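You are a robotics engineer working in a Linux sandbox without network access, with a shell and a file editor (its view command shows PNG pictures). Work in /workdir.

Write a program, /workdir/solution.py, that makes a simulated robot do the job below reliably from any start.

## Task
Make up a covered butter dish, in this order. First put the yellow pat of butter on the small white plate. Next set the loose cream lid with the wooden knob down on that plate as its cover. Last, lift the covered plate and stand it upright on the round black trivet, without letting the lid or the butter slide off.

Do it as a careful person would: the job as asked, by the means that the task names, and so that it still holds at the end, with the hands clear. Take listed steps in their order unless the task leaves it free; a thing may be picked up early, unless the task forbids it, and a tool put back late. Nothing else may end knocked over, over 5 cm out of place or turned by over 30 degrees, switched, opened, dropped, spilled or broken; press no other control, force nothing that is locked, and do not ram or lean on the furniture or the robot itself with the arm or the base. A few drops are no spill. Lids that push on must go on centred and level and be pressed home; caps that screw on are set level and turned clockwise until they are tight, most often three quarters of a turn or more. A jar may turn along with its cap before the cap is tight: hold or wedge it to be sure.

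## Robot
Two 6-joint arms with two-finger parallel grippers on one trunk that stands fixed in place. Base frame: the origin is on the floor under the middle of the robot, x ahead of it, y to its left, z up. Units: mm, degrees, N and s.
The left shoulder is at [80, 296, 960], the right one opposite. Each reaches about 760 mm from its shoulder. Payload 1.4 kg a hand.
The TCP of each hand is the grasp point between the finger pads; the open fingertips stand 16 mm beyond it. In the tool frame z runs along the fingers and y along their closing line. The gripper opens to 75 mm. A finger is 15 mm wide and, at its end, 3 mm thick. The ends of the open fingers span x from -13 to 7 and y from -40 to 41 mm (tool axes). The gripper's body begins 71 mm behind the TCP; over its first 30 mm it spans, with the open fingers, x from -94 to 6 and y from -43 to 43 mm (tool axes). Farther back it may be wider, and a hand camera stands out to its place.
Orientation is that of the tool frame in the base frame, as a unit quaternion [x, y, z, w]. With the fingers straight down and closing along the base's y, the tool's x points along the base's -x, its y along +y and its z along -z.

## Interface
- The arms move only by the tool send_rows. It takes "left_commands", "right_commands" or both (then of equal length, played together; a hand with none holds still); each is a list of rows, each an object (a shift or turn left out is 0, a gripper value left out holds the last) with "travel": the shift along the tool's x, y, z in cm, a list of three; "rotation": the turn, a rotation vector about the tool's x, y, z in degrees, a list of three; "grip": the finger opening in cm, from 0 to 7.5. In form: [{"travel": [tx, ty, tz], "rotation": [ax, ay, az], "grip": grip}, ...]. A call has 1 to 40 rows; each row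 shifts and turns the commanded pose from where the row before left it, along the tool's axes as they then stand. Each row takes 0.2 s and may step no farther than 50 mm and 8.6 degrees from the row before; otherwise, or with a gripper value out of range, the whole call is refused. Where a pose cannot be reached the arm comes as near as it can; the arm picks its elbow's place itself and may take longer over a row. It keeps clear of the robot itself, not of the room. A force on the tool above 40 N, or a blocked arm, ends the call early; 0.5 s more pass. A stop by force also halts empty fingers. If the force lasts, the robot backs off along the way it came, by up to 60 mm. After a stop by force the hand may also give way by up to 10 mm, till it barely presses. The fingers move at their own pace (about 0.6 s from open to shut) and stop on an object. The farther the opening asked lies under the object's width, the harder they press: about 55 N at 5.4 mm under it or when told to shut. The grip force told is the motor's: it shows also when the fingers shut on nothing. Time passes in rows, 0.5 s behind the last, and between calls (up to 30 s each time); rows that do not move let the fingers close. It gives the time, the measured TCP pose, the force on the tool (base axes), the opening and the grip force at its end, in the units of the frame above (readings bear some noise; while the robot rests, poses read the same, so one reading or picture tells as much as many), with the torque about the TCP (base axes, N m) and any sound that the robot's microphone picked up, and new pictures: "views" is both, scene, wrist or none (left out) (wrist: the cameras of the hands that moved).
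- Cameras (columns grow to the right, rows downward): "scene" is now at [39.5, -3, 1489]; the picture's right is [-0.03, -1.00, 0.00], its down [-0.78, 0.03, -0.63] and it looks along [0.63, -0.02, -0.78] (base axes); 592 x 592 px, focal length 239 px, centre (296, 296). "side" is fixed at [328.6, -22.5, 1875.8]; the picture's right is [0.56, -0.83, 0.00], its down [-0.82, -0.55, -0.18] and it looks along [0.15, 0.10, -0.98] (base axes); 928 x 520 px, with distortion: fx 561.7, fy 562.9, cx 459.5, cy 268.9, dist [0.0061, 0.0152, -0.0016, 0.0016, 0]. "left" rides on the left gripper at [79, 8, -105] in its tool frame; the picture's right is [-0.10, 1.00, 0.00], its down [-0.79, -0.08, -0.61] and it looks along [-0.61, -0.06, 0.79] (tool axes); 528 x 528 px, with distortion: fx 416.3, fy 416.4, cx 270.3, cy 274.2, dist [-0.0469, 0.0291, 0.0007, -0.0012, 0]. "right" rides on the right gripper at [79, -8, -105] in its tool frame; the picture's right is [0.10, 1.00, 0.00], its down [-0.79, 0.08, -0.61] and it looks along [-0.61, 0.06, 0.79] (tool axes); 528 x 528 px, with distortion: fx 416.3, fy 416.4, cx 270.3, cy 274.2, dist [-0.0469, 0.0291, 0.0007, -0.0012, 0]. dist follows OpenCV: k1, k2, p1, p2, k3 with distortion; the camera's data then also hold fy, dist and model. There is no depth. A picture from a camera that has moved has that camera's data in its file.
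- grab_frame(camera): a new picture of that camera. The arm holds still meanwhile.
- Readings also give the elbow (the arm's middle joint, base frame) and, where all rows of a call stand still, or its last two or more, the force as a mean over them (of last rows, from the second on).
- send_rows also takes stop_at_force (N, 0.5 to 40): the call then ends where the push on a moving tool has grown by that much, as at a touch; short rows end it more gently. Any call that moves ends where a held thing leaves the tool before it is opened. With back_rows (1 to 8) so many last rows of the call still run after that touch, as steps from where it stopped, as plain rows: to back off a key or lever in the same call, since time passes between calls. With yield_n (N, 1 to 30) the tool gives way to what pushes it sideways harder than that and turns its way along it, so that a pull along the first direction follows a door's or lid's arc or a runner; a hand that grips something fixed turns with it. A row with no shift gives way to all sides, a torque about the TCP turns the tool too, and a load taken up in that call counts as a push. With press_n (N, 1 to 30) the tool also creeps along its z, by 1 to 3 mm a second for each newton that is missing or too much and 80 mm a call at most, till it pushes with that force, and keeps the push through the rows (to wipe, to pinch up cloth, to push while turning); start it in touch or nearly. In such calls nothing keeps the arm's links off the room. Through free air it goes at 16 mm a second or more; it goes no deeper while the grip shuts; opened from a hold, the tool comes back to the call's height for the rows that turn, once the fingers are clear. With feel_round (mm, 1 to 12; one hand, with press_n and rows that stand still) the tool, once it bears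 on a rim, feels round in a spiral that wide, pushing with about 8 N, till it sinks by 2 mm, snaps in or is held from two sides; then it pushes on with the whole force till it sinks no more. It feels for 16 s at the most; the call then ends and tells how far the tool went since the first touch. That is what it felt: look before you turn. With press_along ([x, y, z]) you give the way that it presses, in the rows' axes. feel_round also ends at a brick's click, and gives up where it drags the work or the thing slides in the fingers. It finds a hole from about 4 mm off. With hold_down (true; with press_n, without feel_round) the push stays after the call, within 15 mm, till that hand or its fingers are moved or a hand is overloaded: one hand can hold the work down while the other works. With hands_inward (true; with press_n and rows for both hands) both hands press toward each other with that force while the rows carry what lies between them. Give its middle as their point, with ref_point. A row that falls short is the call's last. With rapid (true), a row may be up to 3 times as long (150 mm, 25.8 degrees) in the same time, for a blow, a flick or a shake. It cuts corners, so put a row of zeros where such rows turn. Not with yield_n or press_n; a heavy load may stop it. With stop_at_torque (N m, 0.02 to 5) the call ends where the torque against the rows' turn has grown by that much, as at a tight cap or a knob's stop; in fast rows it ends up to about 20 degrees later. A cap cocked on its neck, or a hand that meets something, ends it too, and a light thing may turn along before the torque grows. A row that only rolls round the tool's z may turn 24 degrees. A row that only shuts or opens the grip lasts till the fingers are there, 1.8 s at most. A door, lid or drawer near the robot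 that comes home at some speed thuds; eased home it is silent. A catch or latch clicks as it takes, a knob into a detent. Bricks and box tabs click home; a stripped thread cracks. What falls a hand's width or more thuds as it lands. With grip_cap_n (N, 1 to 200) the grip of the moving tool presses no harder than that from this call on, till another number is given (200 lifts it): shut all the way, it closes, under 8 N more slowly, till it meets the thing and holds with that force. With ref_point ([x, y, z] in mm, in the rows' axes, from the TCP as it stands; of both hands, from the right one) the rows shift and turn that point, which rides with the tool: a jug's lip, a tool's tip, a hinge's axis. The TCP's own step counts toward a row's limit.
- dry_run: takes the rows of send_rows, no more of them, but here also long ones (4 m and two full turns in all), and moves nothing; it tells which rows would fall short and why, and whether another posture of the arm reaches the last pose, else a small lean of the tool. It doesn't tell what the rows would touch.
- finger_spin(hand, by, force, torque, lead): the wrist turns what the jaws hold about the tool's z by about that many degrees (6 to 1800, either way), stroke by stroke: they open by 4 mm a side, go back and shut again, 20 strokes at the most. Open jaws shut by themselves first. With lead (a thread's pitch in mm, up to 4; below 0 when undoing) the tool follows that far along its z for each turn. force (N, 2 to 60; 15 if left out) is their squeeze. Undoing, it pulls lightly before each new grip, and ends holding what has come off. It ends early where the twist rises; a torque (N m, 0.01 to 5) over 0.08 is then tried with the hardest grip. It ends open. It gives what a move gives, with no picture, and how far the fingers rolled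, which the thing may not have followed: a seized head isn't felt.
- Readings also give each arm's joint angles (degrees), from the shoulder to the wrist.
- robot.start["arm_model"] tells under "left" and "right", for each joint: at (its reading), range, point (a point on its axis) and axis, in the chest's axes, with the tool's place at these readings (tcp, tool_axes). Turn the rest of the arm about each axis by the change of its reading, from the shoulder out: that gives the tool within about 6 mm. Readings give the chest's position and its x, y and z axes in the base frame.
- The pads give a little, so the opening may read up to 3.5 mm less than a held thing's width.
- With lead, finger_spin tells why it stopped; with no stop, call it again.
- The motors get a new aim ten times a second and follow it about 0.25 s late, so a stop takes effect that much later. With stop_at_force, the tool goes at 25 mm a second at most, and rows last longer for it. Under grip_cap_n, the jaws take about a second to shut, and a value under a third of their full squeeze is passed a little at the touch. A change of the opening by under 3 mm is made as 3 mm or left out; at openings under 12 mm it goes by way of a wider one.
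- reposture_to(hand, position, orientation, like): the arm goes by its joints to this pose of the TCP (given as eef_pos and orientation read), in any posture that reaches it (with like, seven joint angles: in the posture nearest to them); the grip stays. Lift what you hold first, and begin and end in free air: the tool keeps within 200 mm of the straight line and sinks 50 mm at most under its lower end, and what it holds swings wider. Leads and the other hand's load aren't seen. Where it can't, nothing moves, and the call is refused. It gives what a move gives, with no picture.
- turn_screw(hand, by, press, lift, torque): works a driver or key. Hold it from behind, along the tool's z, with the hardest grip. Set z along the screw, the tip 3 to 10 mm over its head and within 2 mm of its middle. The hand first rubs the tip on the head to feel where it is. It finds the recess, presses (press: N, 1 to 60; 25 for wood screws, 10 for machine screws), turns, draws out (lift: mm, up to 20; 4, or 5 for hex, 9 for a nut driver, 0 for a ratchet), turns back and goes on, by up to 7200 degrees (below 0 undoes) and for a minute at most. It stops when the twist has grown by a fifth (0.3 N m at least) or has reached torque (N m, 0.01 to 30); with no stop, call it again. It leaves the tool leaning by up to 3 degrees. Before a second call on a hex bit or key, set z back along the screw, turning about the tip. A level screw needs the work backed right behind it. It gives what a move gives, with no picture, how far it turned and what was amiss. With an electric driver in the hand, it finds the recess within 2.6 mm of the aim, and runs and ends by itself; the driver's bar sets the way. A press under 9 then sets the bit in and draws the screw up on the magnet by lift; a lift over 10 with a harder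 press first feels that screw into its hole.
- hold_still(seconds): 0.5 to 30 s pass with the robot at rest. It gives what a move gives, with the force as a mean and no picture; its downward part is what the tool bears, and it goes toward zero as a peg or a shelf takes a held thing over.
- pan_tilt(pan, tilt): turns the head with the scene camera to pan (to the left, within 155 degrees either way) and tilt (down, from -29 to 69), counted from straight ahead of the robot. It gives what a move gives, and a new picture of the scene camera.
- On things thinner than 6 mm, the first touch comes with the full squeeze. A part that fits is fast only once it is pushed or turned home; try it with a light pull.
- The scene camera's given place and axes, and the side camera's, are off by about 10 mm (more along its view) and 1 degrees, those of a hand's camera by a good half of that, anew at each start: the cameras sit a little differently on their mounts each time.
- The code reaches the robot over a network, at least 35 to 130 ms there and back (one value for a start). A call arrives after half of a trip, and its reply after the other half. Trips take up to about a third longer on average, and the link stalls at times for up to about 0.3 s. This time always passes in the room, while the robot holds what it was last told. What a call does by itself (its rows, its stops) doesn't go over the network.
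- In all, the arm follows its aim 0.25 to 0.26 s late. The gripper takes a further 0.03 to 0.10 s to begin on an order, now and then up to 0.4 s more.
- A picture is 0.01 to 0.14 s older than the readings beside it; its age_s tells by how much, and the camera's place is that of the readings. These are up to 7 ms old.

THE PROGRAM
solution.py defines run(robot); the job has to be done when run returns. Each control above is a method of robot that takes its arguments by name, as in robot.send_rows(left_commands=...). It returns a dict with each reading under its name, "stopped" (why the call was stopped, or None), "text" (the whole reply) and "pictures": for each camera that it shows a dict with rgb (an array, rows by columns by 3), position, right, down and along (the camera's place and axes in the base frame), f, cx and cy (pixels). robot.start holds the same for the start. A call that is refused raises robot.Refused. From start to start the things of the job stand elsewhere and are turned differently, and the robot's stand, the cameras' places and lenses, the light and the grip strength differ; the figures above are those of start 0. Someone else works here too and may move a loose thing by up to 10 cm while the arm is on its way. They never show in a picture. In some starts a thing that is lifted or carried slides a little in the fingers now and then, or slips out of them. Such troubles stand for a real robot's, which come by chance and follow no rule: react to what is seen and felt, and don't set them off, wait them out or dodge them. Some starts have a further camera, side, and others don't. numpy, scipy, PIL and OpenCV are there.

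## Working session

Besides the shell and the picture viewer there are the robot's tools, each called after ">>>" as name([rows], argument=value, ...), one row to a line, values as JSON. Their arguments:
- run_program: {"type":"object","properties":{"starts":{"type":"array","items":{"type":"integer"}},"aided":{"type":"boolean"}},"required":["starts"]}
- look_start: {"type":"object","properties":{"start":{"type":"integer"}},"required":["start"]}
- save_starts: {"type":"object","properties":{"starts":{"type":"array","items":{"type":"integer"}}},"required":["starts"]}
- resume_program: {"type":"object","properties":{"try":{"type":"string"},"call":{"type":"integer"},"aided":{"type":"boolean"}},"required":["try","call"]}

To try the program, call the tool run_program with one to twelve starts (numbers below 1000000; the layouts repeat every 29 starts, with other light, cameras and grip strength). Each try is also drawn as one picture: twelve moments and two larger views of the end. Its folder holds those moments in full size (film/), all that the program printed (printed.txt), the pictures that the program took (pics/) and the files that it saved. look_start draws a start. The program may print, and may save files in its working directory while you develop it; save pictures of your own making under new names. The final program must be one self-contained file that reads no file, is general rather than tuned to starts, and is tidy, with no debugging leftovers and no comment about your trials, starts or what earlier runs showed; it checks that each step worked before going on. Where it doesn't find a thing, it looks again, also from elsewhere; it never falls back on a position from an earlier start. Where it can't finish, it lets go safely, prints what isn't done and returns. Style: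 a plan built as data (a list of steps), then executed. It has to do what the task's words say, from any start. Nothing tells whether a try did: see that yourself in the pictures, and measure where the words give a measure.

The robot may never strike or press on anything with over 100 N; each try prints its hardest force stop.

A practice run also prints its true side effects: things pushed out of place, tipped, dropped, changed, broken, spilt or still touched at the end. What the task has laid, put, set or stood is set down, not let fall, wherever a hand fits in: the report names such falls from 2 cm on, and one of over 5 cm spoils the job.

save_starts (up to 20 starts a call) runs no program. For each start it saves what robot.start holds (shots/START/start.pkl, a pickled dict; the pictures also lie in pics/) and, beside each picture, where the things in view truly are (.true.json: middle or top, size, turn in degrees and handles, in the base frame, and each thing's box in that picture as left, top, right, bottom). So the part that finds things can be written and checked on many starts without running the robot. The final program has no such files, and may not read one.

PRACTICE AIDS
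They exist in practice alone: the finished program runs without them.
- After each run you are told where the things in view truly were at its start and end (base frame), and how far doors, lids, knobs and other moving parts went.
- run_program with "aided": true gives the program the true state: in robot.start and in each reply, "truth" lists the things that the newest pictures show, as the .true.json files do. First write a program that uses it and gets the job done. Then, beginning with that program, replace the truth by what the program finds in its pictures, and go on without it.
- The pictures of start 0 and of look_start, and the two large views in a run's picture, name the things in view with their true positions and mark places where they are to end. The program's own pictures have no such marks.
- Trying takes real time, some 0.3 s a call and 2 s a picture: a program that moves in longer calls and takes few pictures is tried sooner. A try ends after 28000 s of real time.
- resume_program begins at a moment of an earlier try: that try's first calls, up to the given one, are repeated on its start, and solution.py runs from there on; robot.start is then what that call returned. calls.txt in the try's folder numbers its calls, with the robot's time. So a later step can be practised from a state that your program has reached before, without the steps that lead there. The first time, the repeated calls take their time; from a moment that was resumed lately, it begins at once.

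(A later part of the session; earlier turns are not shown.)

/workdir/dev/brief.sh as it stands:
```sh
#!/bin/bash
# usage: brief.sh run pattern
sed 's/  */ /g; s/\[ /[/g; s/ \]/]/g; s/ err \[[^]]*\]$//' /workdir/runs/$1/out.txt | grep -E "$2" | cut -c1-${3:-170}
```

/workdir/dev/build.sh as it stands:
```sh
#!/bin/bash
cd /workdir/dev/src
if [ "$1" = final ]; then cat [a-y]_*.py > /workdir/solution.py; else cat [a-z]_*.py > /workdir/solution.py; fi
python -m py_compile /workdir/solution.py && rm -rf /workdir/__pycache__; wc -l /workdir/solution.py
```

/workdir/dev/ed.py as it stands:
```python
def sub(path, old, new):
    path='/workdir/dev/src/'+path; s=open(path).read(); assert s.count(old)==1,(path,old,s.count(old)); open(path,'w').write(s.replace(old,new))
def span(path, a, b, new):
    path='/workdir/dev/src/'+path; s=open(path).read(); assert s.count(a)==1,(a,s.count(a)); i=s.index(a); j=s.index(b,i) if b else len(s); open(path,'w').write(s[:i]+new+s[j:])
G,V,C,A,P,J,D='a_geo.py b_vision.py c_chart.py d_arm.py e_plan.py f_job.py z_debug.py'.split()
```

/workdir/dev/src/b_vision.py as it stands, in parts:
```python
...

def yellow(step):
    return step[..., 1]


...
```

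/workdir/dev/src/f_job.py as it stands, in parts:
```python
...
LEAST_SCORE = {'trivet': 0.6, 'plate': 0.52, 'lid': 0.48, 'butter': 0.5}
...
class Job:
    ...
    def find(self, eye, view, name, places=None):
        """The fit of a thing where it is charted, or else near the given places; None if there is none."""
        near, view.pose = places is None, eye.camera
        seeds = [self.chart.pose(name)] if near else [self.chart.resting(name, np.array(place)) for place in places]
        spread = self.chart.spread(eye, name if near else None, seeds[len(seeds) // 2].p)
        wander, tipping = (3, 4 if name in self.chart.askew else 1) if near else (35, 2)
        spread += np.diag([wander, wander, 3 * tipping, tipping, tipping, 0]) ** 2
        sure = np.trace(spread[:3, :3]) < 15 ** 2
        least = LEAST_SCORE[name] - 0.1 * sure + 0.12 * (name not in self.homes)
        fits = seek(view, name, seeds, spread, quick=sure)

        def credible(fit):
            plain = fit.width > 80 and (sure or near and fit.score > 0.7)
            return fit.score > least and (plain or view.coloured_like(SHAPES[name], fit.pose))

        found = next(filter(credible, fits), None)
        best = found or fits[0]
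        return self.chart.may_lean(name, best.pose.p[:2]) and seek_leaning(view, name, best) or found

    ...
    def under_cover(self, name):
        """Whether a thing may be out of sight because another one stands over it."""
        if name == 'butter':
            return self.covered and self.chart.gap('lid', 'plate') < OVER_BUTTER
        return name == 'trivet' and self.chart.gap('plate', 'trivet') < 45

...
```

```bash
cd /workdir/dev; cat > p14.py <<'EOF'
from ed import *
sub(V, """def yellow(step):
    return step[..., 1]
""", """def yellow(step):
    return np.maximum(step[..., 1], 0.3 * step[..., 0])
""")
sub(J, """        least = LEAST_SCORE[name] - 0.1 * sure + 0.12 * (name not in self.homes)
""", """        unexpected = name not in self.homes or name == 'butter' and self.under_cover(name)
        least = LEAST_SCORE[name] - 0.1 * sure + 0.12 * unexpected
""")
EOF
python p14.py; ./build.sh; time (cat toys3.txt toys.txt | xargs -P2 -L1 python toy.py 2>&1 | cut -c1-200)
```

```text
1485 /workdir/solution.py
The covered dish is on the trivet.
4 {'jolt_left': (9, 4, 4)} calls 133 ['jolt', 'butter fell -2', 'lid fell -5', 'plate fell -9'] gaps [1, 5, 8] held False
The covered dish is on the trivet.
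2 {'jolt_left': (9, 3, 4)} calls 212 ['jolt', 'butter fell -1', 'lid fell -1', 'lid fell -5', 'lid fell -1', 'plate fell -5'] gaps [1, 3, 5] held False
Setback: the plate is not where it was
The covered dish is on the trivet.
7 {'jolt_left': (9, 0, 5)} calls 174 ['jolt', 'butter fell -3', 'butter fell -1', 'lid fell -1', 'plate fell -7'] gaps [2, 3, 4] held False
The covered dish is on the trivet.
8 {'jolt_right': (12, 3, 4)} calls 139 ['jolt', 'butter fell 1', 'lid fell -5', 'plate fell -11'] gaps [9, 5, 6] held False
The covered dish is on the trivet.
9 {'jolt_left': (9, 3, -2)} calls 128 ['jolt', 'butter fell -2', 'lid fell -7', 'plate fell -10'] gaps [1, 5, 5] held False
The covered dish is on the trivet.
10 {'jolt_left': (9, 4, -2)} calls 152 ['jolt', 'butter fell -3', 'lid fell -4', 'plate fell -7'] gaps [1, 4, 8] held False
The covered dish is on the trivet.
1 {'move_butter': (60, -60, 200)} calls 140 ['moved butter', 'butter fell -2', 'lid fell -4', 'plate fell -10'] gaps [1, 3, 5] held False
Setback: the plate is not where it was
The covered dish is on the trivet.
2 {'move_plate': (50, 70, 200)} calls 185 ['moved plate', 'lid fell -5', 'butter fell -3', 'lid fell -4', 'plate fell -9'] gaps [3, 4, 4] held False
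The covered dish is on the trivet.
3 {'move_lid': (-60, 60, 150)} calls 144 ['butter fell -3', 'moved lid', 'lid fell -0', 'plate fell -8'] gaps [2, 2, 5] held False
The covered dish is on the trivet.
4 {'move_trivet': (-40, 80, 250)} calls 141 ['butter fell -3', 'lid fell -4', 'moved trivet', 'plate fell -6'] gaps [2, 2, 4] held False
Setback: the right arm was stopped: left the tool
The covered dish is on the trivet.
6 {'slip_butter': 60} calls 164 ['butter fell 34', 'butter fell 1', 'lid fell -4', 'plate fell -10'] gaps [1, 2, 5] held False
Setback: the left arm was stopped: left the tool
The covered dish is on the trivet.
7 {'slip_lid': 90} calls 166 ['butter fell -2', 'lid fell 43', 'lid fell -4', 'plate fell -8'] gaps [1, 3, 6] held False
Setback: the right arm was stopped: left the tool
The covered dish is on the trivet.
8 {'slip_plate': 120} calls 165 ['butter fell -2', 'lid fell -5', 'plate fell 35', 'plate fell -10'] gaps [1, 5, 6] held False
Setback: the right arm was stopped: left the tool
The covered dish is on the trivet.
9 {'slip_plate': 230} calls 130 ['butter fell -2', 'lid fell -7', 'plate fell 8'] gaps [2, 5, 3] held False
The covered dish is on the trivet.
11 {'slide_butter': 50, 'slide_lid': 50, 'slide_plate': 50} calls 131 ['slid', 'butter fell -2', 'slid', 'lid fell -6', 'slid', 'plate fell -14'] gaps [1, 4, 5] held False
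Setback: the right arm was stopped: left the tool
The covered dish is on the trivet.
10 {'slip_lid': 150} calls 213 ['butter fell -2', 'lid fell 32', 'lid fell -4', 'lid fell -3', 'plate fell -7'] gaps [2, 3, 8] held False
The covered dish is on the trivet.
13 {'move_plate': (40, -50, 60)} calls 139 ['moved plate', 'butter fell -1', 'lid fell -4', 'plate fell -11'] gaps [1, 3, 7] held False
The covered dish is on the trivet.
12 {'move_trivet': (30, -70, 90)} calls 184 ['butter fell -2', 'lid fell -2', 'moved trivet', 'plate fell 8', 'plate fell -14'] gaps [1, 2, 4] held False
real	3m43.829s
user	7m9.955s
sys	0m5.436s
```

>>> run_program(starts=[112,113,114,115,116,117,118,119,120,121,122,123])

```text
start 112: the program ran to its end; ended at 207 s after 148 calls; force stops 0; side effects: none; picture: runs/029_start112/film.png
truly, at the start (base frame, mm): butter pat middle [593.0, -299.0, 921.0]; butter plate top [431.0, -257.0, 916.0], turned 37.0 degrees; lid middle [490.0, 69.0, 932.0], turned -90.0 degrees; side plate middle [431.0, -257.0, 920.0], turned 37.0 degrees; trivet top [745.0, -70.0, 928.0], turned -88.0 degrees; oven mode dial middle [324.0, -562.0, 817.0], turned to 0.0 degrees (shut 0.0, open 270.0); white pie dish middle [535.0, 319.0, 932.0], turned -90.0 degrees; cherry pie middle [535.0, 319.0, 939.0], turned -90.0 degrees; front left hob knob middle [488.0, -628.0, 924.0], turned to 0.0 degrees (shut 0.0, open 180.0); baking unit top drawer middle [581.0, 40.0, 744.0], slid to 0.0 (shut 0.0, open 420.0); back left hob knob middle [488.0, -718.0, 924.0], turned to 0.0 degrees (shut 0.0, open 180.0)
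truly, at the end (base frame, mm): butter pat middle [739.0, -66.0, 945.0]; butter plate top [741.0, -66.0, 934.0], turned 50.0 degrees; lid middle [739.0, -67.0, 964.0], turned -110.0 degrees; side plate middle [741.0, -66.0, 938.0], turned 50.0 degrees; trivet top [745.0, -70.0, 928.0], turned -88.0 degrees; oven mode dial middle [324.0, -562.0, 817.0], turned to 0.0 degrees (shut 0.0, open 270.0); pastry strip middle [436.0, 646.0, 916.0]; pastry strip middle [483.0, 645.0, 916.0]; front left hob knob middle [488.0, -628.0, 924.0], turned to 0.0 degrees (shut 0.0, open 180.0); cherry pie middle [535.0, 319.0, 939.0], turned -90.0 degrees; white pie dish middle [535.0, 319.0, 932.0], turned -90.0 degrees; pastry strip middle [527.0, 649.0, 916.0]; back left hob knob middle [488.0, -718.0, 924.0], turned to 0.0 degrees (shut 0.0, open 180.0); pastry strip middle [576.0, 646.0, 916.0]; baking sheet middle [600.0, 647.0, 919.0], turned 0.0 degrees; pastry strip middle [624.0, 643.0, 916.0]
truly, parts that move: oven mode dial turns from 0 (shut) to 270 (open) degrees: 0 at the start, 0 to 0 on the way, 0 at the end; front left hob knob turns from 0 (shut) to 180 (open) degrees: 0 at the start, 0 to 0 on the way, 0 at the end; baking unit top drawer slides from 0 (shut) to 420 (open) mm: 0 at the start, 0 to 0 on the way, 0 at the end; back left hob knob turns from 0 (shut) to 180 (open) degrees: 0 at the start, 0 to 0 on the way, 0 at the end; back right hob knob turns from 0 (shut) to 180 (open) degrees: 0 at the start, 0 to 0 on the way, 0 at the end
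The covered dish is on the trivet.

start 113: the program ran to its end; ended at 211 s after 150 calls; force stops 0; side effects: none; picture: runs/029_start113/film.png
truly, at the start (base frame, mm): butter pat middle [641.0, -198.0, 921.0]; butter plate top [521.0, 15.0, 916.0], turned 90.0 degrees; lid middle [540.0, 207.0, 932.0], turned -90.0 degrees; side plate middle [521.0, 15.0, 920.0], turned 90.0 degrees; trivet top [770.0, 17.0, 928.0], turned 145.0 degrees; oven mode dial middle [374.0, -412.0, 817.0], turned to 0.0 degrees (shut 0.0, open 270.0); front left hob knob middle [538.0, -478.0, 924.0], turned to 0.0 degrees (shut 0.0, open 180.0); cherry pie middle [585.0, 457.0, 939.0], turned -90.0 degrees; back left hob knob middle [538.0, -568.0, 924.0], turned to 0.0 degrees (shut 0.0, open 180.0); baking unit top drawer middle [631.0, 190.0, 744.0], slid to 0.0 (shut 0.0, open 420.0); back right hob knob middle [538.0, -658.0, 924.0], turned to 0.0 degrees (shut 0.0, open 180.0)
truly, at the end (base frame, mm): butter pat middle [763.0, 19.0, 945.0]; butter plate top [768.0, 17.0, 934.0], turned 103.0 degrees; lid middle [767.0, 19.0, 964.0], turned -99.0 degrees; side plate middle [768.0, 17.0, 938.0], turned 103.0 degrees; trivet top [770.0, 17.0, 928.0], turned 144.0 degrees; oven mode dial middle [374.0, -412.0, 817.0], turned to 0.0 degrees (shut 0.0, open 270.0); front left hob knob middle [538.0, -478.0, 924.0], turned to 0.0 degrees (shut 0.0, open 180.0); back left hob knob middle [538.0, -568.0, 924.0], turned to 0.0 degrees (shut 0.0, open 180.0); cherry pie middle [585.0, 457.0, 939.0], turned -90.0 degrees; white pie dish middle [585.0, 457.0, 932.0], turned -90.0 degrees; back right hob knob middle [538.0, -658.0, 924.0], turned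 to 0.0 degrees (shut 0.0, open 180.0); oven temperature dial middle [374.0, -752.0, 817.0], turned to 0.0 degrees (shut 0.0, open 260.0); pastry strip middle [486.0, 784.0, 916.0]; front right hob knob middle [538.0, -748.0, 924.0], turned to 0.0 degrees (shut 0.0, open 180.0)
truly, parts that move: oven mode dial turns from 0 (shut) to 270 (open) degrees: 0 at the start, 0 to 0 on the way, 0 at the end; front left hob knob turns from 0 (shut) to 180 (open) degrees: 0 at the start, 0 to 0 on the way, 0 at the end; back left hob knob turns from 0 (shut) to 180 (open) degrees: 0 at the start, 0 to 0 on the way, 0 at the end; baking unit top drawer slides from 0 (shut) to 420 (open) mm: 0 at the start, 0 to 0 on the way, 0 at the end; back right hob knob turns from 0 (shut) to 180 (open) degrees: 0 at the start, 0 to 0 on the way, 0 at the end; oven temperature dial turns from 0 (shut) to 260 (open) degrees: 0 at the start, 0 to 0 on the way, 0 at the end; front right hob knob turns from 0 (shut) to 180 (open) degrees: 0 at the start, 0 to 0 on the way, 0 at the end
The covered dish is on the trivet.

start 114: the program ran to its end; ended at 248 s after 173 calls; force stops 0; side effects: none; picture: runs/029_start114/film.png
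truly, at the start (base frame, mm): butter pat middle [486.0, -278.0, 921.0]; butter plate top [468.0, -12.0, 916.0], turned 6.0 degrees; lid middle [487.0, 170.0, 932.0], turned -90.0 degrees; side plate middle [468.0, -12.0, 920.0], turned 6.0 degrees; trivet top [781.0, -100.0, 928.0], turned 157.0 degrees; oven mode dial middle [374.0, -512.0, 817.0], turned to 0.0 degrees (shut 0.0, open 270.0); white pie dish middle [532.0, 420.0, 932.0], turned -90.0 degrees; cherry pie middle [532.0, 420.0, 939.0], turned -90.0 degrees; front left hob knob middle [538.0, -578.0, 924.0], turned to 0.0 degrees (shut 0.0, open 180.0); baking unit top drawer middle [631.0, 90.0, 744.0], slid to 0.0 (shut 0.0, open 420.0); back left hob knob middle [538.0, -668.0, 924.0], turned to 0.0 degrees (shut 0.0, open 180.0)
truly, at the end (base frame, mm): butter pat middle [776.0, -95.0, 945.0]; butter plate top [775.0, -97.0, 934.0], turned -14.0 degrees; lid middle [776.0, -94.0, 963.0], turned -126.0 degrees; side plate middle [775.0, -97.0, 938.0], turned -14.0 degrees; trivet top [781.0, -100.0, 928.0], turned 157.0 degrees; oven mode dial middle [374.0, -512.0, 817.0], turned to 0.0 degrees (shut 0.0, open 270.0); cherry pie middle [532.0, 420.0, 939.0], turned -90.0 degrees; white pie dish middle [532.0, 420.0, 932.0], turned -90.0 degrees; front left hob knob middle [538.0, -578.0, 924.0], turned to 0.0 degrees (shut 0.0, open 180.0); pastry strip middle [433.0, 747.0, 916.0]; back left hob knob middle [538.0, -668.0, 924.0], turned to 0.0 degrees (shut 0.0, open 180.0); pastry strip middle [480.0, 746.0, 916.0]; pastry strip middle [524.0, 750.0, 916.0]; back right hob knob middle [538.0, -758.0, 924.0], turned to 0.0 degrees (shut 0.0, open 180.0)
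truly, parts that move: oven mode dial turns from 0 (shut) to 270 (open) degrees: 0 at the start, 0 to 0 on the way, 0 at the end; front left hob knob turns from 0 (shut) to 180 (open) degrees: 0 at the start, 0 to 0 on the way, 0 at the end; baking unit top drawer slides from 0 (shut) to 420 (open) mm: 0 at the start, 0 to 0 on the way, 0 at the end; back left hob knob turns from 0 (shut) to 180 (open) degrees: 0 at the start, 0 to 0 on the way, 0 at the end; back right hob knob turns from 0 (shut) to 180 (open) degrees: 0 at the start, 0 to 0 on the way, 0 at the end
Setback: the left arm was stopped: stopped in row 6 (left hand): the held thing left the tool; the commanded pose is now the measured one
The covered dish is on the trivet.

start 115: the program ran to its end; ended at 204 s after 150 calls; force stops 0; side effects: none; picture: runs/029_start115/film.png
truly, at the start (base frame, mm): butter pat middle [651.0, -117.0, 921.0]; butter plate top [491.0, 103.0, 916.0], turned -98.0 degrees; lid middle [551.0, 270.0, 932.0], turned -90.0 degrees; side plate middle [491.0, 103.0, 920.0], turned -98.0 degrees; trivet top [806.0, 95.0, 928.0], turned -8.0 degrees; oven mode dial middle [274.0, -412.0, 817.0], turned to 0.0 degrees (shut 0.0, open 270.0); front left hob knob middle [438.0, -478.0, 924.0], turned to 0.0 degrees (shut 0.0, open 180.0); back left hob knob middle [438.0, -568.0, 924.0], turned to 0.0 degrees (shut 0.0, open 180.0); back right hob knob middle [438.0, -658.0, 924.0], turned to 0.0 degrees (shut 0.0, open 180.0); cherry pie middle [596.0, 520.0, 939.0], turned -90.0 degrees; white pie dish middle [596.0, 520.0, 932.0], turned -90.0 degrees; baking unit top drawer middle [531.0, 190.0, 744.0], slid to 0.0 (shut 0.0, open 420.0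); hob grate middle [674.0, -434.0, 931.0], turned -90.0 degrees
truly, at the end (base frame, mm): butter pat middle [804.0, 95.0, 945.0]; butter plate top [802.0, 96.0, 934.0], turned -89.0 degrees; lid middle [801.0, 97.0, 964.0], turned -98.0 degrees; side plate middle [802.0, 96.0, 938.0], turned -89.0 degrees; trivet top [806.0, 95.0, 928.0], turned -8.0 degrees; oven mode dial middle [274.0, -412.0, 817.0], turned to 0.0 degrees (shut 0.0, open 270.0); front left hob knob middle [438.0, -478.0, 924.0], turned to 0.0 degrees (shut 0.0, open 180.0); back left hob knob middle [438.0, -568.0, 924.0], turned to 0.0 degrees (shut 0.0, open 180.0); back right hob knob middle [438.0, -658.0, 924.0], turned to 0.0 degrees (shut 0.0, open 180.0); oven temperature dial middle [274.0, -752.0, 817.0], turned to 0.0 degrees (shut 0.0, open 260.0); front right hob knob middle [438.0, -748.0, 924.0], turned to 0.0 degrees (shut 0.0, open 180.0); cherry pie middle [596.0, 520.0, 939.0], turned -90.0 degrees; white pie dish middle [596.0, 520.0, 932.0], turned -90.0 degrees; hob grate middle [674.0, -434.0, 931.0], turned -90.0 degrees
truly, parts that move: oven mode dial turns from 0 (shut) to 270 (open) degrees: 0 at the start, 0 to 0 on the way, 0 at the end; front left hob knob turns from 0 (shut) to 180 (open) degrees: 0 at the start, 0 to 0 on the way, 0 at the end; back left hob knob turns from 0 (shut) to 180 (open) degrees: 0 at the start, 0 to 0 on the way, 0 at the end; back right hob knob turns from 0 (shut) to 180 (open) degrees: 0 at the start, 0 to 0 on the way, 0 at the end; baking unit top drawer slides from 0 (shut) to 420 (open) mm: 0 at the start, 0 to 0 on the way, 0 at the end; front right hob knob turns from 0 (shut) to 180 (open) degrees: 0 at the start,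 0 to 0 on the way, 0 at the end; baking unit middle drawer slides from 0 (shut) to 420 (open) mm: 0 at the start, 0 to 0 on the way, 0 at the end; oven temperature dial turns from 0 (shut) to 260 (open) degrees: 0 at the start, 0 to 0 on the way, 0 at the end
The covered dish is on the trivet.

start 116: the program ran to its end; ended at 214 s after 148 calls; force stops 0; side effects: none; picture: runs/029_start116/film.png
truly, at the start (base frame, mm): butter pat middle [548.0, -188.0, 921.0]; butter plate top [430.0, -11.0, 916.0], turned -93.0 degrees; lid middle [454.0, 220.0, 932.0], turned -90.0 degrees; side plate middle [430.0, -11.0, 920.0], turned -93.0 degrees; trivet top [765.0, 25.0, 928.0], turned 69.0 degrees; oven mode dial middle [324.0, -462.0, 817.0], turned to 0.0 degrees (shut 0.0, open 270.0); white pie dish middle [499.0, 470.0, 932.0], turned -90.0 degrees; cherry pie middle [499.0, 470.0, 939.0], turned -90.0 degrees; baking unit top drawer middle [581.0, 140.0, 744.0], slid to 0.0 (shut 0.0, open 420.0); front left hob knob middle [488.0, -528.0, 924.0], turned to 0.0 degrees (shut 0.0, open 180.0); back left hob knob middle [488.0, -618.0, 924.0], turned to 0.0 degrees (shut 0.0, open 180.0)
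truly, at the end (base frame, mm): butter pat middle [758.0, 24.0, 945.0]; butter plate top [758.0, 24.0, 934.0], turned -75.0 degrees; lid middle [758.0, 24.0, 963.0], turned -97.0 degrees; side plate middle [758.0, 24.0, 938.0], turned -75.0 degrees; trivet top [765.0, 25.0, 928.0], turned 69.0 degrees; oven mode dial middle [324.0, -462.0, 817.0], turned to 0.0 degrees (shut 0.0, open 270.0); cherry pie middle [499.0, 470.0, 939.0], turned -90.0 degrees; white pie dish middle [499.0, 470.0, 932.0], turned -90.0 degrees; front left hob knob middle [488.0, -528.0, 924.0], turned to 0.0 degrees (shut 0.0, open 180.0); back left hob knob middle [488.0, -618.0, 924.0], turned to 0.0 degrees (shut 0.0, open 180.0); back right hob knob middle [488.0, -708.0, 924.0], turned to 0.0 degrees (shut 0.0, open 180.0); pastry strip middle [400.0, 797.0, 916.0]; pastry strip middle [447.0, 796.0, 916.0]; oven temperature dial middle [324.0, -802.0, 817.0], turned to 0.0 degrees (shut 0.0, open 260.0); pastry strip middle [491.0, 800.0, 916.0]; front right hob knob middle [488.0, -798.0, 924.0], turned to 0.0 degrees (shut 0.0, open 180.0)
truly, parts that move: oven mode dial turns from 0 (shut) to 270 (open) degrees: 0 at the start, 0 to 0 on the way, 0 at the end; baking unit top drawer slides from 0 (shut) to 420 (open) mm: 0 at the start, 0 to 0 on the way, 0 at the end; front left hob knob turns from 0 (shut) to 180 (open) degrees: 0 at the start, 0 to 0 on the way, 0 at the end; back left hob knob turns from 0 (shut) to 180 (open) degrees: 0 at the start, 0 to 0 on the way, 0 at the end; back right hob knob turns from 0 (shut) to 180 (open) degrees: 0 at the start, 0 to 0 on the way, 0 at the end; front right hob knob turns from 0 (shut) to 180 (open) degrees: 0 at the start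, 0 to 0 on the way, 0 at the end; oven temperature dial turns from 0 (shut) to 260 (open) degrees: 0 at the start, 0 to 0 on the way, 0 at the end
The covered dish is on the trivet.

start 117: the program ran to its end; ended at 208 s after 142 calls; force stops 0; side effects: none; picture: runs/029_start117/film.png
truly, at the start (base frame, mm): butter pat middle [517.0, -190.0, 921.0]; butter plate top [461.0, -23.0, 916.0], turned -179.0 degrees; lid middle [489.0, 170.0, 932.0], turned -90.0 degrees; side plate middle [461.0, -23.0, 920.0], turned -179.0 degrees; trivet top [756.0, -30.0, 928.0], turned 9.0 degrees; oven mode dial middle [374.0, -512.0, 817.0], turned to 0.0 degrees (shut 0.0, open 270.0); white pie dish middle [534.0, 420.0, 932.0], turned -90.0 degrees; cherry pie middle [534.0, 420.0, 939.0], turned -90.0 degrees; baking unit top drawer middle [631.0, 90.0, 744.0], slid to 0.0 (shut 0.0, open 420.0); back left hob knob middle [538.0, -668.0, 924.0], turned to 0.0 degrees (shut 0.0, open 180.0)
truly, at the end (base frame, mm): butter pat middle [749.0, -28.0, 945.0]; butter plate top [750.0, -30.0, 934.0], turned 168.0 degrees; lid middle [752.0, -27.0, 963.0], turned -123.0 degrees; side plate middle [750.0, -30.0, 938.0], turned 168.0 degrees; trivet top [756.0, -30.0, 928.0], turned 9.0 degrees; oven mode dial middle [374.0, -512.0, 817.0], turned to 0.0 degrees (shut 0.0, open 270.0); cherry pie middle [534.0, 420.0, 939.0], turned -90.0 degrees; white pie dish middle [534.0, 420.0, 932.0], turned -90.0 degrees; front left hob knob middle [538.0, -578.0, 924.0], turned to 0.0 degrees (shut 0.0, open 180.0); pastry strip middle [435.0, 747.0, 916.0]; back left hob knob middle [538.0, -668.0, 924.0], turned to 0.0 degrees (shut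 0.0, open 180.0); pastry strip middle [482.0, 746.0, 916.0]; pastry strip middle [526.0, 750.0, 916.0]; back right hob knob middle [538.0, -758.0, 924.0], turned to 0.0 degrees (shut 0.0, open 180.0)
truly, parts that move: oven mode dial turns from 0 (shut) to 270 (open) degrees: 0 at the start, 0 to 0 on the way, 0 at the end; baking unit top drawer slides from 0 (shut) to 420 (open) mm: 0 at the start, 0 to 0 on the way, 0 at the end; back left hob knob turns from 0 (shut) to 180 (open) degrees: 0 at the start, 0 to 0 on the way, 0 at the end; back right hob knob turns from 0 (shut) to 180 (open) degrees: 0 at the start, 0 to 0 on the way, 0 at the end; front left hob knob turns from 0 (shut) to 180 (open) degrees: 0 at the start, 0 to 0 on the way, 0 at the end
The covered dish is on the trivet.

start 118: the program ran to its end; ended at 224 s after 150 calls; force stops 0; side effects: none; picture: runs/029_start118/film.png
truly, at the start (base frame, mm): butter pat middle [524.0, -120.0, 921.0]; butter plate top [470.0, 142.0, 916.0], turned -8.0 degrees; lid middle [539.0, 320.0, 932.0], turned -90.0 degrees; side plate middle [470.0, 142.0, 920.0], turned -8.0 degrees; trivet top [800.0, 57.0, 928.0], turned 120.0 degrees; oven mode dial middle [324.0, -362.0, 817.0], turned to 0.0 degrees (shut 0.0, open 270.0); front left hob knob middle [488.0, -428.0, 924.0], turned to 0.0 degrees (shut 0.0, open 180.0); baking unit top drawer middle [581.0, 240.0, 744.0], slid to 0.0 (shut 0.0, open 420.0); cherry pie middle [584.0, 570.0, 939.0], turned -90.0 degrees; hob grate middle [724.0, -384.0, 931.0], turned -90.0 degrees
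truly, at the end (base frame, mm): butter pat middle [795.0, 56.0, 945.0]; butter plate top [795.0, 56.0, 934.0], turned -7.0 degrees; lid middle [798.0, 57.0, 963.0], turned -109.0 degrees; side plate middle [795.0, 56.0, 938.0], turned -7.0 degrees; trivet top [800.0, 57.0, 928.0], turned 120.0 degrees; oven mode dial middle [324.0, -362.0, 817.0], turned to 0.0 degrees (shut 0.0, open 270.0); front left hob knob middle [488.0, -428.0, 924.0], turned to 0.0 degrees (shut 0.0, open 180.0); back left hob knob middle [488.0, -518.0, 924.0], turned to 0.0 degrees (shut 0.0, open 180.0); back right hob knob middle [488.0, -608.0, 924.0], turned to 0.0 degrees (shut 0.0, open 180.0); oven temperature dial middle [324.0, -702.0, 817.0], turned to 0.0 degrees (shut 0.0, open 260.0); front right hob knob middle [488.0, -698.0, 924.0], turned to 0.0 degrees (shut 0.0, open 180.0); cherry pie middle [584.0, 570.0, 939.0], turned -90.0 degrees; white pie dish middle [584.0, 570.0, 932.0], turned -90.0 degrees
truly, parts that move: oven mode dial turns from 0 (shut) to 270 (open) degrees: 0 at the start, 0 to 0 on the way, 0 at the end; front left hob knob turns from 0 (shut) to 180 (open) degrees: 0 at the start, 0 to 0 on the way, 0 at the end; baking unit top drawer slides from 0 (shut) to 420 (open) mm: 0 at the start, 0 to 0 on the way, 0 at the end; back left hob knob turns from 0 (shut) to 180 (open) degrees: 0 at the start, 0 to 0 on the way, 0 at the end; back right hob knob turns from 0 (shut) to 180 (open) degrees: 0 at the start, 0 to 0 on the way, 0 at the end; oven temperature dial turns from 0 (shut) to 260 (open) degrees: 0 at the start, 0 to 0 on the way, 0 at the end; front right hob knob turns from 0 (shut) to 180 (open) degrees: 0 at the start, 0 to 0 on the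 way, 0 at the end
The covered dish is on the trivet.

start 119: the program ran to its end; ended at 205 s after 138 calls; force stops 0; side effects: none; picture: runs/029_start119/film.png
truly, at the start (base frame, mm): butter pat middle [445.0, -145.0, 921.0]; butter plate top [440.0, 77.0, 916.0], turned -137.0 degrees; lid middle [494.0, 270.0, 932.0], turned -90.0 degrees; side plate middle [440.0, 77.0, 920.0], turned -137.0 degrees; trivet top [811.0, 105.0, 928.0], turned 10.0 degrees; oven mode dial middle [274.0, -412.0, 817.0], turned to 0.0 degrees (shut 0.0, open 270.0); front left hob knob middle [438.0, -478.0, 924.0], turned to 0.0 degrees (shut 0.0, open 180.0); back left hob knob middle [438.0, -568.0, 924.0], turned to 0.0 degrees (shut 0.0, open 180.0); back right hob knob middle [438.0, -658.0, 924.0], turned to 0.0 degrees (shut 0.0, open 180.0); cherry pie middle [539.0, 520.0, 939.0], turned -90.0 degrees; white pie dish middle [539.0, 520.0, 932.0], turned -90.0 degrees; baking unit top drawer middle [531.0, 190.0, 744.0], slid to 0.0 (shut 0.0, open 420.0); hob grate middle [674.0, -434.0, 931.0], turned -90.0 degrees
truly, at the end (base frame, mm): butter pat middle [803.0, 106.0, 945.0]; butter plate top [805.0, 104.0, 934.0], turned -122.0 degrees; lid middle [804.0, 107.0, 964.0], turned -97.0 degrees; side plate middle [805.0, 104.0, 938.0], turned -122.0 degrees; trivet top [811.0, 105.0, 928.0], turned 10.0 degrees; oven mode dial middle [274.0, -412.0, 817.0], turned to 0.0 degrees (shut 0.0, open 270.0); front left hob knob middle [438.0, -478.0, 924.0], turned to 0.0 degrees (shut 0.0, open 180.0); back left hob knob middle [438.0, -568.0, 924.0], turned to 0.0 degrees (shut 0.0, open 180.0); back right hob knob middle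 [438.0, -658.0, 924.0], turned to 0.0 degrees (shut 0.0, open 180.0); cherry pie middle [539.0, 520.0, 939.0], turned -90.0 degrees; white pie dish middle [539.0, 520.0, 932.0], turned -90.0 degrees; oven temperature dial middle [274.0, -752.0, 817.0], turned to 0.0 degrees (shut 0.0, open 260.0); front right hob knob middle [438.0, -748.0, 924.0], turned to 0.0 degrees (shut 0.0, open 180.0); hob grate middle [674.0, -434.0, 931.0], turned -90.0 degrees
truly, parts that move: oven mode dial turns from 0 (shut) to 270 (open) degrees: 0 at the start, 0 to 0 on the way, 0 at the end; front left hob knob turns from 0 (shut) to 180 (open) degrees: 0 at the start, 0 to 0 on the way, 0 at the end; back left hob knob turns from 0 (shut) to 180 (open) degrees: 0 at the start, 0 to 0 on the way, 0 at the end; back right hob knob turns from 0 (shut) to 180 (open) degrees: 0 at the start, 0 to 0 on the way, 0 at the end; baking unit top drawer slides from 0 (shut) to 420 (open) mm: 0 at the start, 0 to 0 on the way, 0 at the end; oven temperature dial turns from 0 (shut) to 260 (open) degrees: 0 at the start, 0 to 0 on the way, 0 at the end; front right hob knob turns from 0 (shut) to 180 (open) degrees: 0 at the start, 0 to 0 on the way, 0 at the end
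The covered dish is on the trivet.

start 120: the program ran to its end; ended at 198 s after 145 calls; force stops 0; side effects: none; picture: runs/029_start120/film.png
truly, at the start (base frame, mm): butter pat middle [480.0, -54.0, 921.0]; butter plate top [485.0, 96.0, 916.0], turned -87.0 degrees; lid middle [483.0, 270.0, 932.0], turned -90.0 degrees; side plate middle [485.0, 96.0, 920.0], turned -87.0 degrees; trivet top [772.0, 115.0, 928.0], turned 27.0 degrees; oven mode dial middle [274.0, -412.0, 817.0], turned to 0.0 degrees (shut 0.0, open 270.0); front left hob knob middle [438.0, -478.0, 924.0], turned to 0.0 degrees (shut 0.0, open 180.0); back left hob knob middle [438.0, -568.0, 924.0], turned to 0.0 degrees (shut 0.0, open 180.0); back right hob knob middle [438.0, -658.0, 924.0], turned to 0.0 degrees (shut 0.0, open 180.0); cherry pie middle [528.0, 520.0, 939.0], turned -90.0 degrees; white pie dish middle [528.0, 520.0, 932.0], turned -90.0 degrees; baking unit top drawer middle [531.0, 190.0, 744.0], slid to 0.0 (shut 0.0, open 420.0); hob grate middle [674.0, -434.0, 931.0], turned -90.0 degrees
truly, at the end (base frame, mm): butter pat middle [766.0, 118.0, 945.0]; butter plate top [765.0, 117.0, 934.0], turned -76.0 degrees; lid middle [764.0, 115.0, 963.0], turned -100.0 degrees; side plate middle [765.0, 117.0, 938.0], turned -76.0 degrees; trivet top [772.0, 115.0, 928.0], turned 27.0 degrees; oven mode dial middle [274.0, -412.0, 817.0], turned to 0.0 degrees (shut 0.0, open 270.0); front left hob knob middle [438.0, -478.0, 924.0], turned to 0.0 degrees (shut 0.0, open 180.0); back left hob knob middle [438.0, -568.0, 924.0], turned to 0.0 degrees (shut 0.0, open 180.0); back right hob knob middle [438.0, -658.0, 924.0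], turned to 0.0 degrees (shut 0.0, open 180.0); cherry pie middle [528.0, 520.0, 939.0], turned -90.0 degrees; white pie dish middle [528.0, 520.0, 932.0], turned -90.0 degrees; oven temperature dial middle [274.0, -752.0, 817.0], turned to 0.0 degrees (shut 0.0, open 260.0); front right hob knob middle [438.0, -748.0, 924.0], turned to 0.0 degrees (shut 0.0, open 180.0); hob grate middle [674.0, -434.0, 931.0], turned -90.0 degrees; pastry strip middle [428.0, 847.0, 916.0]
truly, parts that move: oven mode dial turns from 0 (shut) to 270 (open) degrees: 0 at the start, 0 to 0 on the way, 0 at the end; front left hob knob turns from 0 (shut) to 180 (open) degrees: 0 at the start, 0 to 0 on the way, 0 at the end; back left hob knob turns from 0 (shut) to 180 (open) degrees: 0 at the start, 0 to 0 on the way, 0 at the end; back right hob knob turns from 0 (shut) to 180 (open) degrees: 0 at the start, 0 to 0 on the way, 0 at the end; baking unit top drawer slides from 0 (shut) to 420 (open) mm: 0 at the start, 0 to 0 on the way, 0 at the end; oven temperature dial turns from 0 (shut) to 260 (open) degrees: 0 at the start, 0 to 0 on the way, 0 at the end; baking unit middle drawer slides from 0 (shut) to 420 (open) mm: 0 at the start, 0 to 0 on the way, 0 at the end; front right hob knob turns from 0 (shut) to 180 (open) degrees: 0 at the start, 0 to 0 on the way, 0 at the end
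The covered dish is on the trivet.

start 121: the program ran to its end; ended at 211 s after 152 calls; force stops 0; side effects: none; picture: runs/029_start121/film.png
truly, at the start (base frame, mm): butter pat middle [617.0, 20.0, 921.0]; butter plate top [432.0, 186.0, 916.0], turned 163.0 degrees; lid middle [523.0, 370.0, 932.0], turned -90.0 degrees; side plate middle [432.0, 186.0, 920.0], turned 163.0 degrees; trivet top [794.0, 168.0, 928.0], turned -163.0 degrees; back left hob knob middle [438.0, -468.0, 924.0], turned to 0.0 degrees (shut 0.0, open 180.0); front left hob knob middle [438.0, -378.0, 924.0], turned to 0.0 degrees (shut 0.0, open 180.0); oven mode dial middle [274.0, -312.0, 817.0], turned to 0.0 degrees (shut 0.0, open 270.0); oven temperature dial middle [274.0, -652.0, 817.0], turned to 0.0 degrees (shut 0.0, open 260.0); front right hob knob middle [438.0, -648.0, 924.0], turned to 0.0 degrees (shut 0.0, open 180.0); baking unit top drawer middle [531.0, 290.0, 744.0], slid to 0.0 (shut 0.0, open 420.0); cherry pie middle [568.0, 620.0, 939.0], turned -90.0 degrees; white pie dish middle [568.0, 620.0, 932.0], turned -90.0 degrees
truly, at the end (base frame, mm): butter pat middle [790.0, 168.0, 945.0]; butter plate top [788.0, 168.0, 934.0], turned 170.0 degrees; lid middle [791.0, 167.0, 963.0], turned -110.0 degrees; side plate middle [788.0, 168.0, 938.0], turned 170.0 degrees; trivet top [794.0, 168.0, 928.0], turned -163.0 degrees; back left hob knob middle [438.0, -468.0, 924.0], turned to 0.0 degrees (shut 0.0, open 180.0); front left hob knob middle [438.0, -378.0, 924.0], turned to 0.0 degrees (shut 0.0, open 180.0); back right hob knob middle [438.0, -558.0, 924.0], turned to 0.0 degrees (shut 0.0, open 180.0); oven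 mode dial middle [274.0, -312.0, 817.0], turned to 0.0 degrees (shut 0.0, open 270.0); oven temperature dial middle [274.0, -652.0, 817.0], turned to 0.0 degrees (shut 0.0, open 260.0); front right hob knob middle [438.0, -648.0, 924.0], turned to 0.0 degrees (shut 0.0, open 180.0); cherry pie middle [568.0, 620.0, 939.0], turned -90.0 degrees; white pie dish middle [568.0, 620.0, 932.0], turned -90.0 degrees; baking unit top drawer middle [531.0, 290.0, 744.0], slid to 0.0 (shut 0.0, open 420.0)
truly, parts that move: back left hob knob turns from 0 (shut) to 180 (open) degrees: 0 at the start, 0 to 0 on the way, 0 at the end; front left hob knob turns from 0 (shut) to 180 (open) degrees: 0 at the start, 0 to 0 on the way, 0 at the end; oven mode dial turns from 0 (shut) to 270 (open) degrees: 0 at the start, 0 to 0 on the way, 0 at the end; oven temperature dial turns from 0 (shut) to 260 (open) degrees: 0 at the start, 0 to 0 on the way, 0 at the end; front right hob knob turns from 0 (shut) to 180 (open) degrees: 0 at the start, 0 to 0 on the way, 0 at the end; baking unit top drawer slides from 0 (shut) to 420 (open) mm: 0 at the start, 0 to 0 on the way, 0 at the end; back right hob knob turns from 0 (shut) to 180 (open) degrees: 0 at the start, 0 to 0 on the way, 0 at the end
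The covered dish is on the trivet.

start 122: the program ran to its end; ended at 221 s after 150 calls; force stops 0; side effects: none; picture: runs/029_start122/film.png
truly, at the start (base frame, mm): butter pat middle [461.0, -151.0, 921.0]; butter plate top [440.0, 28.0, 916.0], turned -28.0 degrees; lid middle [462.0, 270.0, 932.0], turned -90.0 degrees; side plate middle [440.0, 28.0, 920.0], turned -28.0 degrees; trivet top [738.0, -18.0, 928.0], turned 138.0 degrees; oven mode dial middle [324.0, -412.0, 817.0], turned to 0.0 degrees (shut 0.0, open 270.0); front left hob knob middle [488.0, -478.0, 924.0], turned to 0.0 degrees (shut 0.0, open 180.0); baking unit top drawer middle [581.0, 190.0, 744.0], slid to 0.0 (shut 0.0, open 420.0); cherry pie middle [507.0, 520.0, 939.0], turned -90.0 degrees; back left hob knob middle [488.0, -568.0, 924.0], turned to 0.0 degrees (shut 0.0, open 180.0)
truly, at the end (base frame, mm): butter pat middle [732.0, -15.0, 945.0]; butter plate top [731.0, -15.0, 934.0], turned -45.0 degrees; lid middle [735.0, -13.0, 963.0], turned -134.0 degrees; side plate middle [731.0, -15.0, 938.0], turned -45.0 degrees; trivet top [738.0, -18.0, 928.0], turned 138.0 degrees; oven mode dial middle [324.0, -412.0, 817.0], turned to 0.0 degrees (shut 0.0, open 270.0); front left hob knob middle [488.0, -478.0, 924.0], turned to 0.0 degrees (shut 0.0, open 180.0); cherry pie middle [507.0, 520.0, 939.0], turned -90.0 degrees; white pie dish middle [507.0, 520.0, 932.0], turned -90.0 degrees; back left hob knob middle [488.0, -568.0, 924.0], turned to 0.0 degrees (shut 0.0, open 180.0); back right hob knob middle [488.0, -658.0, 924.0], turned to 0.0 degrees (shut 0.0, open 180.0); oven temperature dial middle [324.0, -752.0,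 817.0], turned to 0.0 degrees (shut 0.0, open 260.0); front right hob knob middle [488.0, -748.0, 924.0], turned to 0.0 degrees (shut 0.0, open 180.0)
truly, parts that move: oven mode dial turns from 0 (shut) to 270 (open) degrees: 0 at the start, 0 to 0 on the way, 0 at the end; front left hob knob turns from 0 (shut) to 180 (open) degrees: 0 at the start, 0 to 0 on the way, 0 at the end; baking unit top drawer slides from 0 (shut) to 420 (open) mm: 0 at the start, 0 to 0 on the way, 0 at the end; back left hob knob turns from 0 (shut) to 180 (open) degrees: 0 at the start, 0 to 0 on the way, 0 at the end; back right hob knob turns from 0 (shut) to 180 (open) degrees: 0 at the start, 0 to 0 on the way, 0 at the end; oven temperature dial turns from 0 (shut) to 260 (open) degrees: 0 at the start, 0 to 0 on the way, 0 at the end; front right hob knob turns from 0 (shut) to 180 (open) degrees: 0 at the start, 0 to 0 on the way, 0 at the end
The covered dish is on the trivet.

start 123: the program ran to its end; ended at 209 s after 147 calls; force stops 0; side effects: none; picture: runs/029_start123/film.png
truly, at the start (base frame, mm): butter pat middle [580.0, -219.0, 921.0]; butter plate top [426.0, -70.0, 916.0], turned -19.0 degrees; lid middle [490.0, 144.0, 932.0], turned -90.0 degrees; side plate middle [426.0, -70.0, 920.0], turned -19.0 degrees; trivet top [801.0, -85.0, 928.0], turned 161.0 degrees; oven mode dial middle [324.0, -462.0, 817.0], turned to 0.0 degrees (shut 0.0, open 270.0); white pie dish middle [535.0, 394.0, 932.0], turned -90.0 degrees; cherry pie middle [535.0, 394.0, 939.0], turned -90.0 degrees; baking unit top drawer middle [581.0, 140.0, 744.0], slid to 0.0 (shut 0.0, open 420.0); front left hob knob middle [488.0, -528.0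, 924.0], turned to 0.0 degrees (shut 0.0, open 180.0); back left hob knob middle [488.0, -618.0, 924.0], turned to 0.0 degrees (shut 0.0, open 180.0)
truly, at the end (base frame, mm): butter pat middle [795.0, -82.0, 945.0]; butter plate top [795.0, -84.0, 934.0], turned -36.0 degrees; lid middle [795.0, -81.0, 964.0], turned -129.0 degrees; side plate middle [795.0, -84.0, 938.0], turned -36.0 degrees; trivet top [801.0, -85.0, 928.0], turned 161.0 degrees; oven mode dial middle [324.0, -462.0, 817.0], turned to 0.0 degrees (shut 0.0, open 270.0); front left hob knob middle [488.0, -528.0, 924.0], turned to 0.0 degrees (shut 0.0, open 180.0); back left hob knob middle [488.0, -618.0, 924.0], turned to 0.0 degrees (shut 0.0, open 180.0); cherry pie middle [535.0, 394.0, 939.0], turned -90.0 degrees; white pie dish middle [535.0, 394.0, 932.0], turned -90.0 degrees; pastry strip middle [436.0, 721.0, 916.0]; back right hob knob middle [488.0, -708.0, 924.0], turned to 0.0 degrees (shut 0.0, open 180.0); pastry strip middle [483.0, 720.0, 916.0]; oven temperature dial middle [324.0, -802.0, 817.0], turned to 0.0 degrees (shut 0.0, open 260.0); pastry strip middle [527.0, 724.0, 916.0]; front right hob knob middle [488.0, -798.0, 924.0], turned to 0.0 degrees (shut 0.0, open 180.0)
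truly, parts that move: oven mode dial turns from 0 (shut) to 270 (open) degrees: 0 at the start, 0 to 0 on the way, 0 at the end; baking unit top drawer slides from 0 (shut) to 420 (open) mm: 0 at the start, 0 to 0 on the way, 0 at the end; front left hob knob turns from 0 (shut) to 180 (open) degrees: 0 at the start, 0 to 0 on the way, 0 at the end; back left hob knob turns from 0 (shut) to 180 (open) degrees: 0 at the start, 0 to 0 on the way, 0 at the end; back right hob knob turns from 0 (shut) to 180 (open) degrees: 0 at the start, 0 to 0 on the way, 0 at the end; front right hob knob turns from 0 (shut) to 180 (open) degrees: 0 at the start, 0 to 0 on the way, 0 at the end; oven temperature dial turns from 0 (shut) to 260 (open) degrees: 0 at the start, 0 to 0 on the way, 0 at the end
The covered dish is on the trivet.
```

```bash
cd /workdir/dev; for s in 112 113 114 115 116 117 118 119 120 121 122 123; do echo "== $s: colour $(grep -c COLOUR ../runs/029_start$s/out.txt) askew $(grep -c ASKEW ../runs/029_start$s/out.txt) holdFalse $(grep -c 'hold.*False' ../runs/029_start$s/out.txt) minnote $(grep ' note ' ../runs/029_start$s/out.txt | awk '{print $4, $3}' | sort | head -3 | tr '\n' ' ')"; done; ./brief.sh 029_start114 '==|!!|PRINT|grip' | head -60
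```

```text
== 112: colour 4 askew 0 holdFalse 0 minnote 0.43 plate 0.44 plate 0.50 lid 
== 113: colour 2 askew 0 holdFalse 0 minnote 0.52 trivet 0.67 butter 0.67 butter 
== 114: colour 2 askew 0 holdFalse 0 minnote 0.62 butter 0.66 trivet 0.69 trivet 
== 115: colour 4 askew 0 holdFalse 0 minnote 0.69 butter 0.69 lid 0.69 trivet 
== 116: colour 2 askew 0 holdFalse 0 minnote 0.53 trivet 0.53 trivet 0.56 trivet 
== 117: colour 4 askew 0 holdFalse 0 minnote 0.54 butter 0.59 butter 0.60 butter 
== 118: colour 2 askew 0 holdFalse 0 minnote 0.58 trivet 0.67 butter 0.70 lid 
== 119: colour 7 askew 0 holdFalse 0 minnote 0.59 lid 0.64 butter 0.64 lid 
== 120: colour 2 askew 0 holdFalse 0 minnote 0.64 lid 0.65 trivet 0.66 plate 
== 121: colour 3 askew 0 holdFalse 0 minnote 0.67 butter 0.69 butter 0.69 lid 
== 122: colour 2 askew 0 holdFalse 0 minnote 0.66 trivet 0.69 butter 0.69 trivet 
== 123: colour 4 askew 0 holdFalse 0 minnote 0.52 lid 0.68 lid 0.69 butter 
0 == survey []
5 == take ['put the butter on the plate']
6 grip (75,) 75.0 0.1 t 13.1
9 grip (70,) 70.0 0.0 t 20.5
26 grip (0, 3.5) 42.7 3.8 t 42.9
26 == carry []
44 == release []
45 grip (58.7,) 58.7 0.0 t 59.2
48 == survey []
51 == take ['cover the plate with the lid']
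52 grip (75,) 74.7 0.0 t 77.8
55 grip (46,) 46.0 0.1 t 84.6
70 grip (0, 35) 20.1 32.6 t 100.5
70 == carry []
71 !! [('stopped', 'stopped in row 6 (left hand): the held thing left the tool; the commanded pose is now the measured one')]
PRINT Setback: the left arm was stopped: stopped in row 6 (left hand): the held thing left the tool; the commanded pose is now the measured one
72 == release []
73 grip (16.0,) 15.9 0.0 t 105.3
76 == survey []
79 == take ['cover the plate with the lid']
80 grip (75,) 74.7 0.1 t 122.2
83 grip (46,) 46.0 0.0 t 129.0
96 grip (0, 35) 20.1 32.7 t 143.6
96 == carry []
110 == release []
111 grip (36.1,) 36.1 0.0 t 157.8
114 == survey []
117 == take ['stand the covered plate on the trivet']
118 grip (75,) 75.0 0.0 t 176.4
121 grip (40,) 40.7 0.0 t 184.9
124 grip (28,) 27.7 0.2 t 190.9
134 grip (16,) 14.7 0.1 t 199.1
137 grip (0, 200) 1.6 56.1 t 202.6
137 == carry []
163 == release []
164 grip (16,) 15.6 0.1 t 229.7
170 == survey []
PRINT The covered dish is on the trivet.
```

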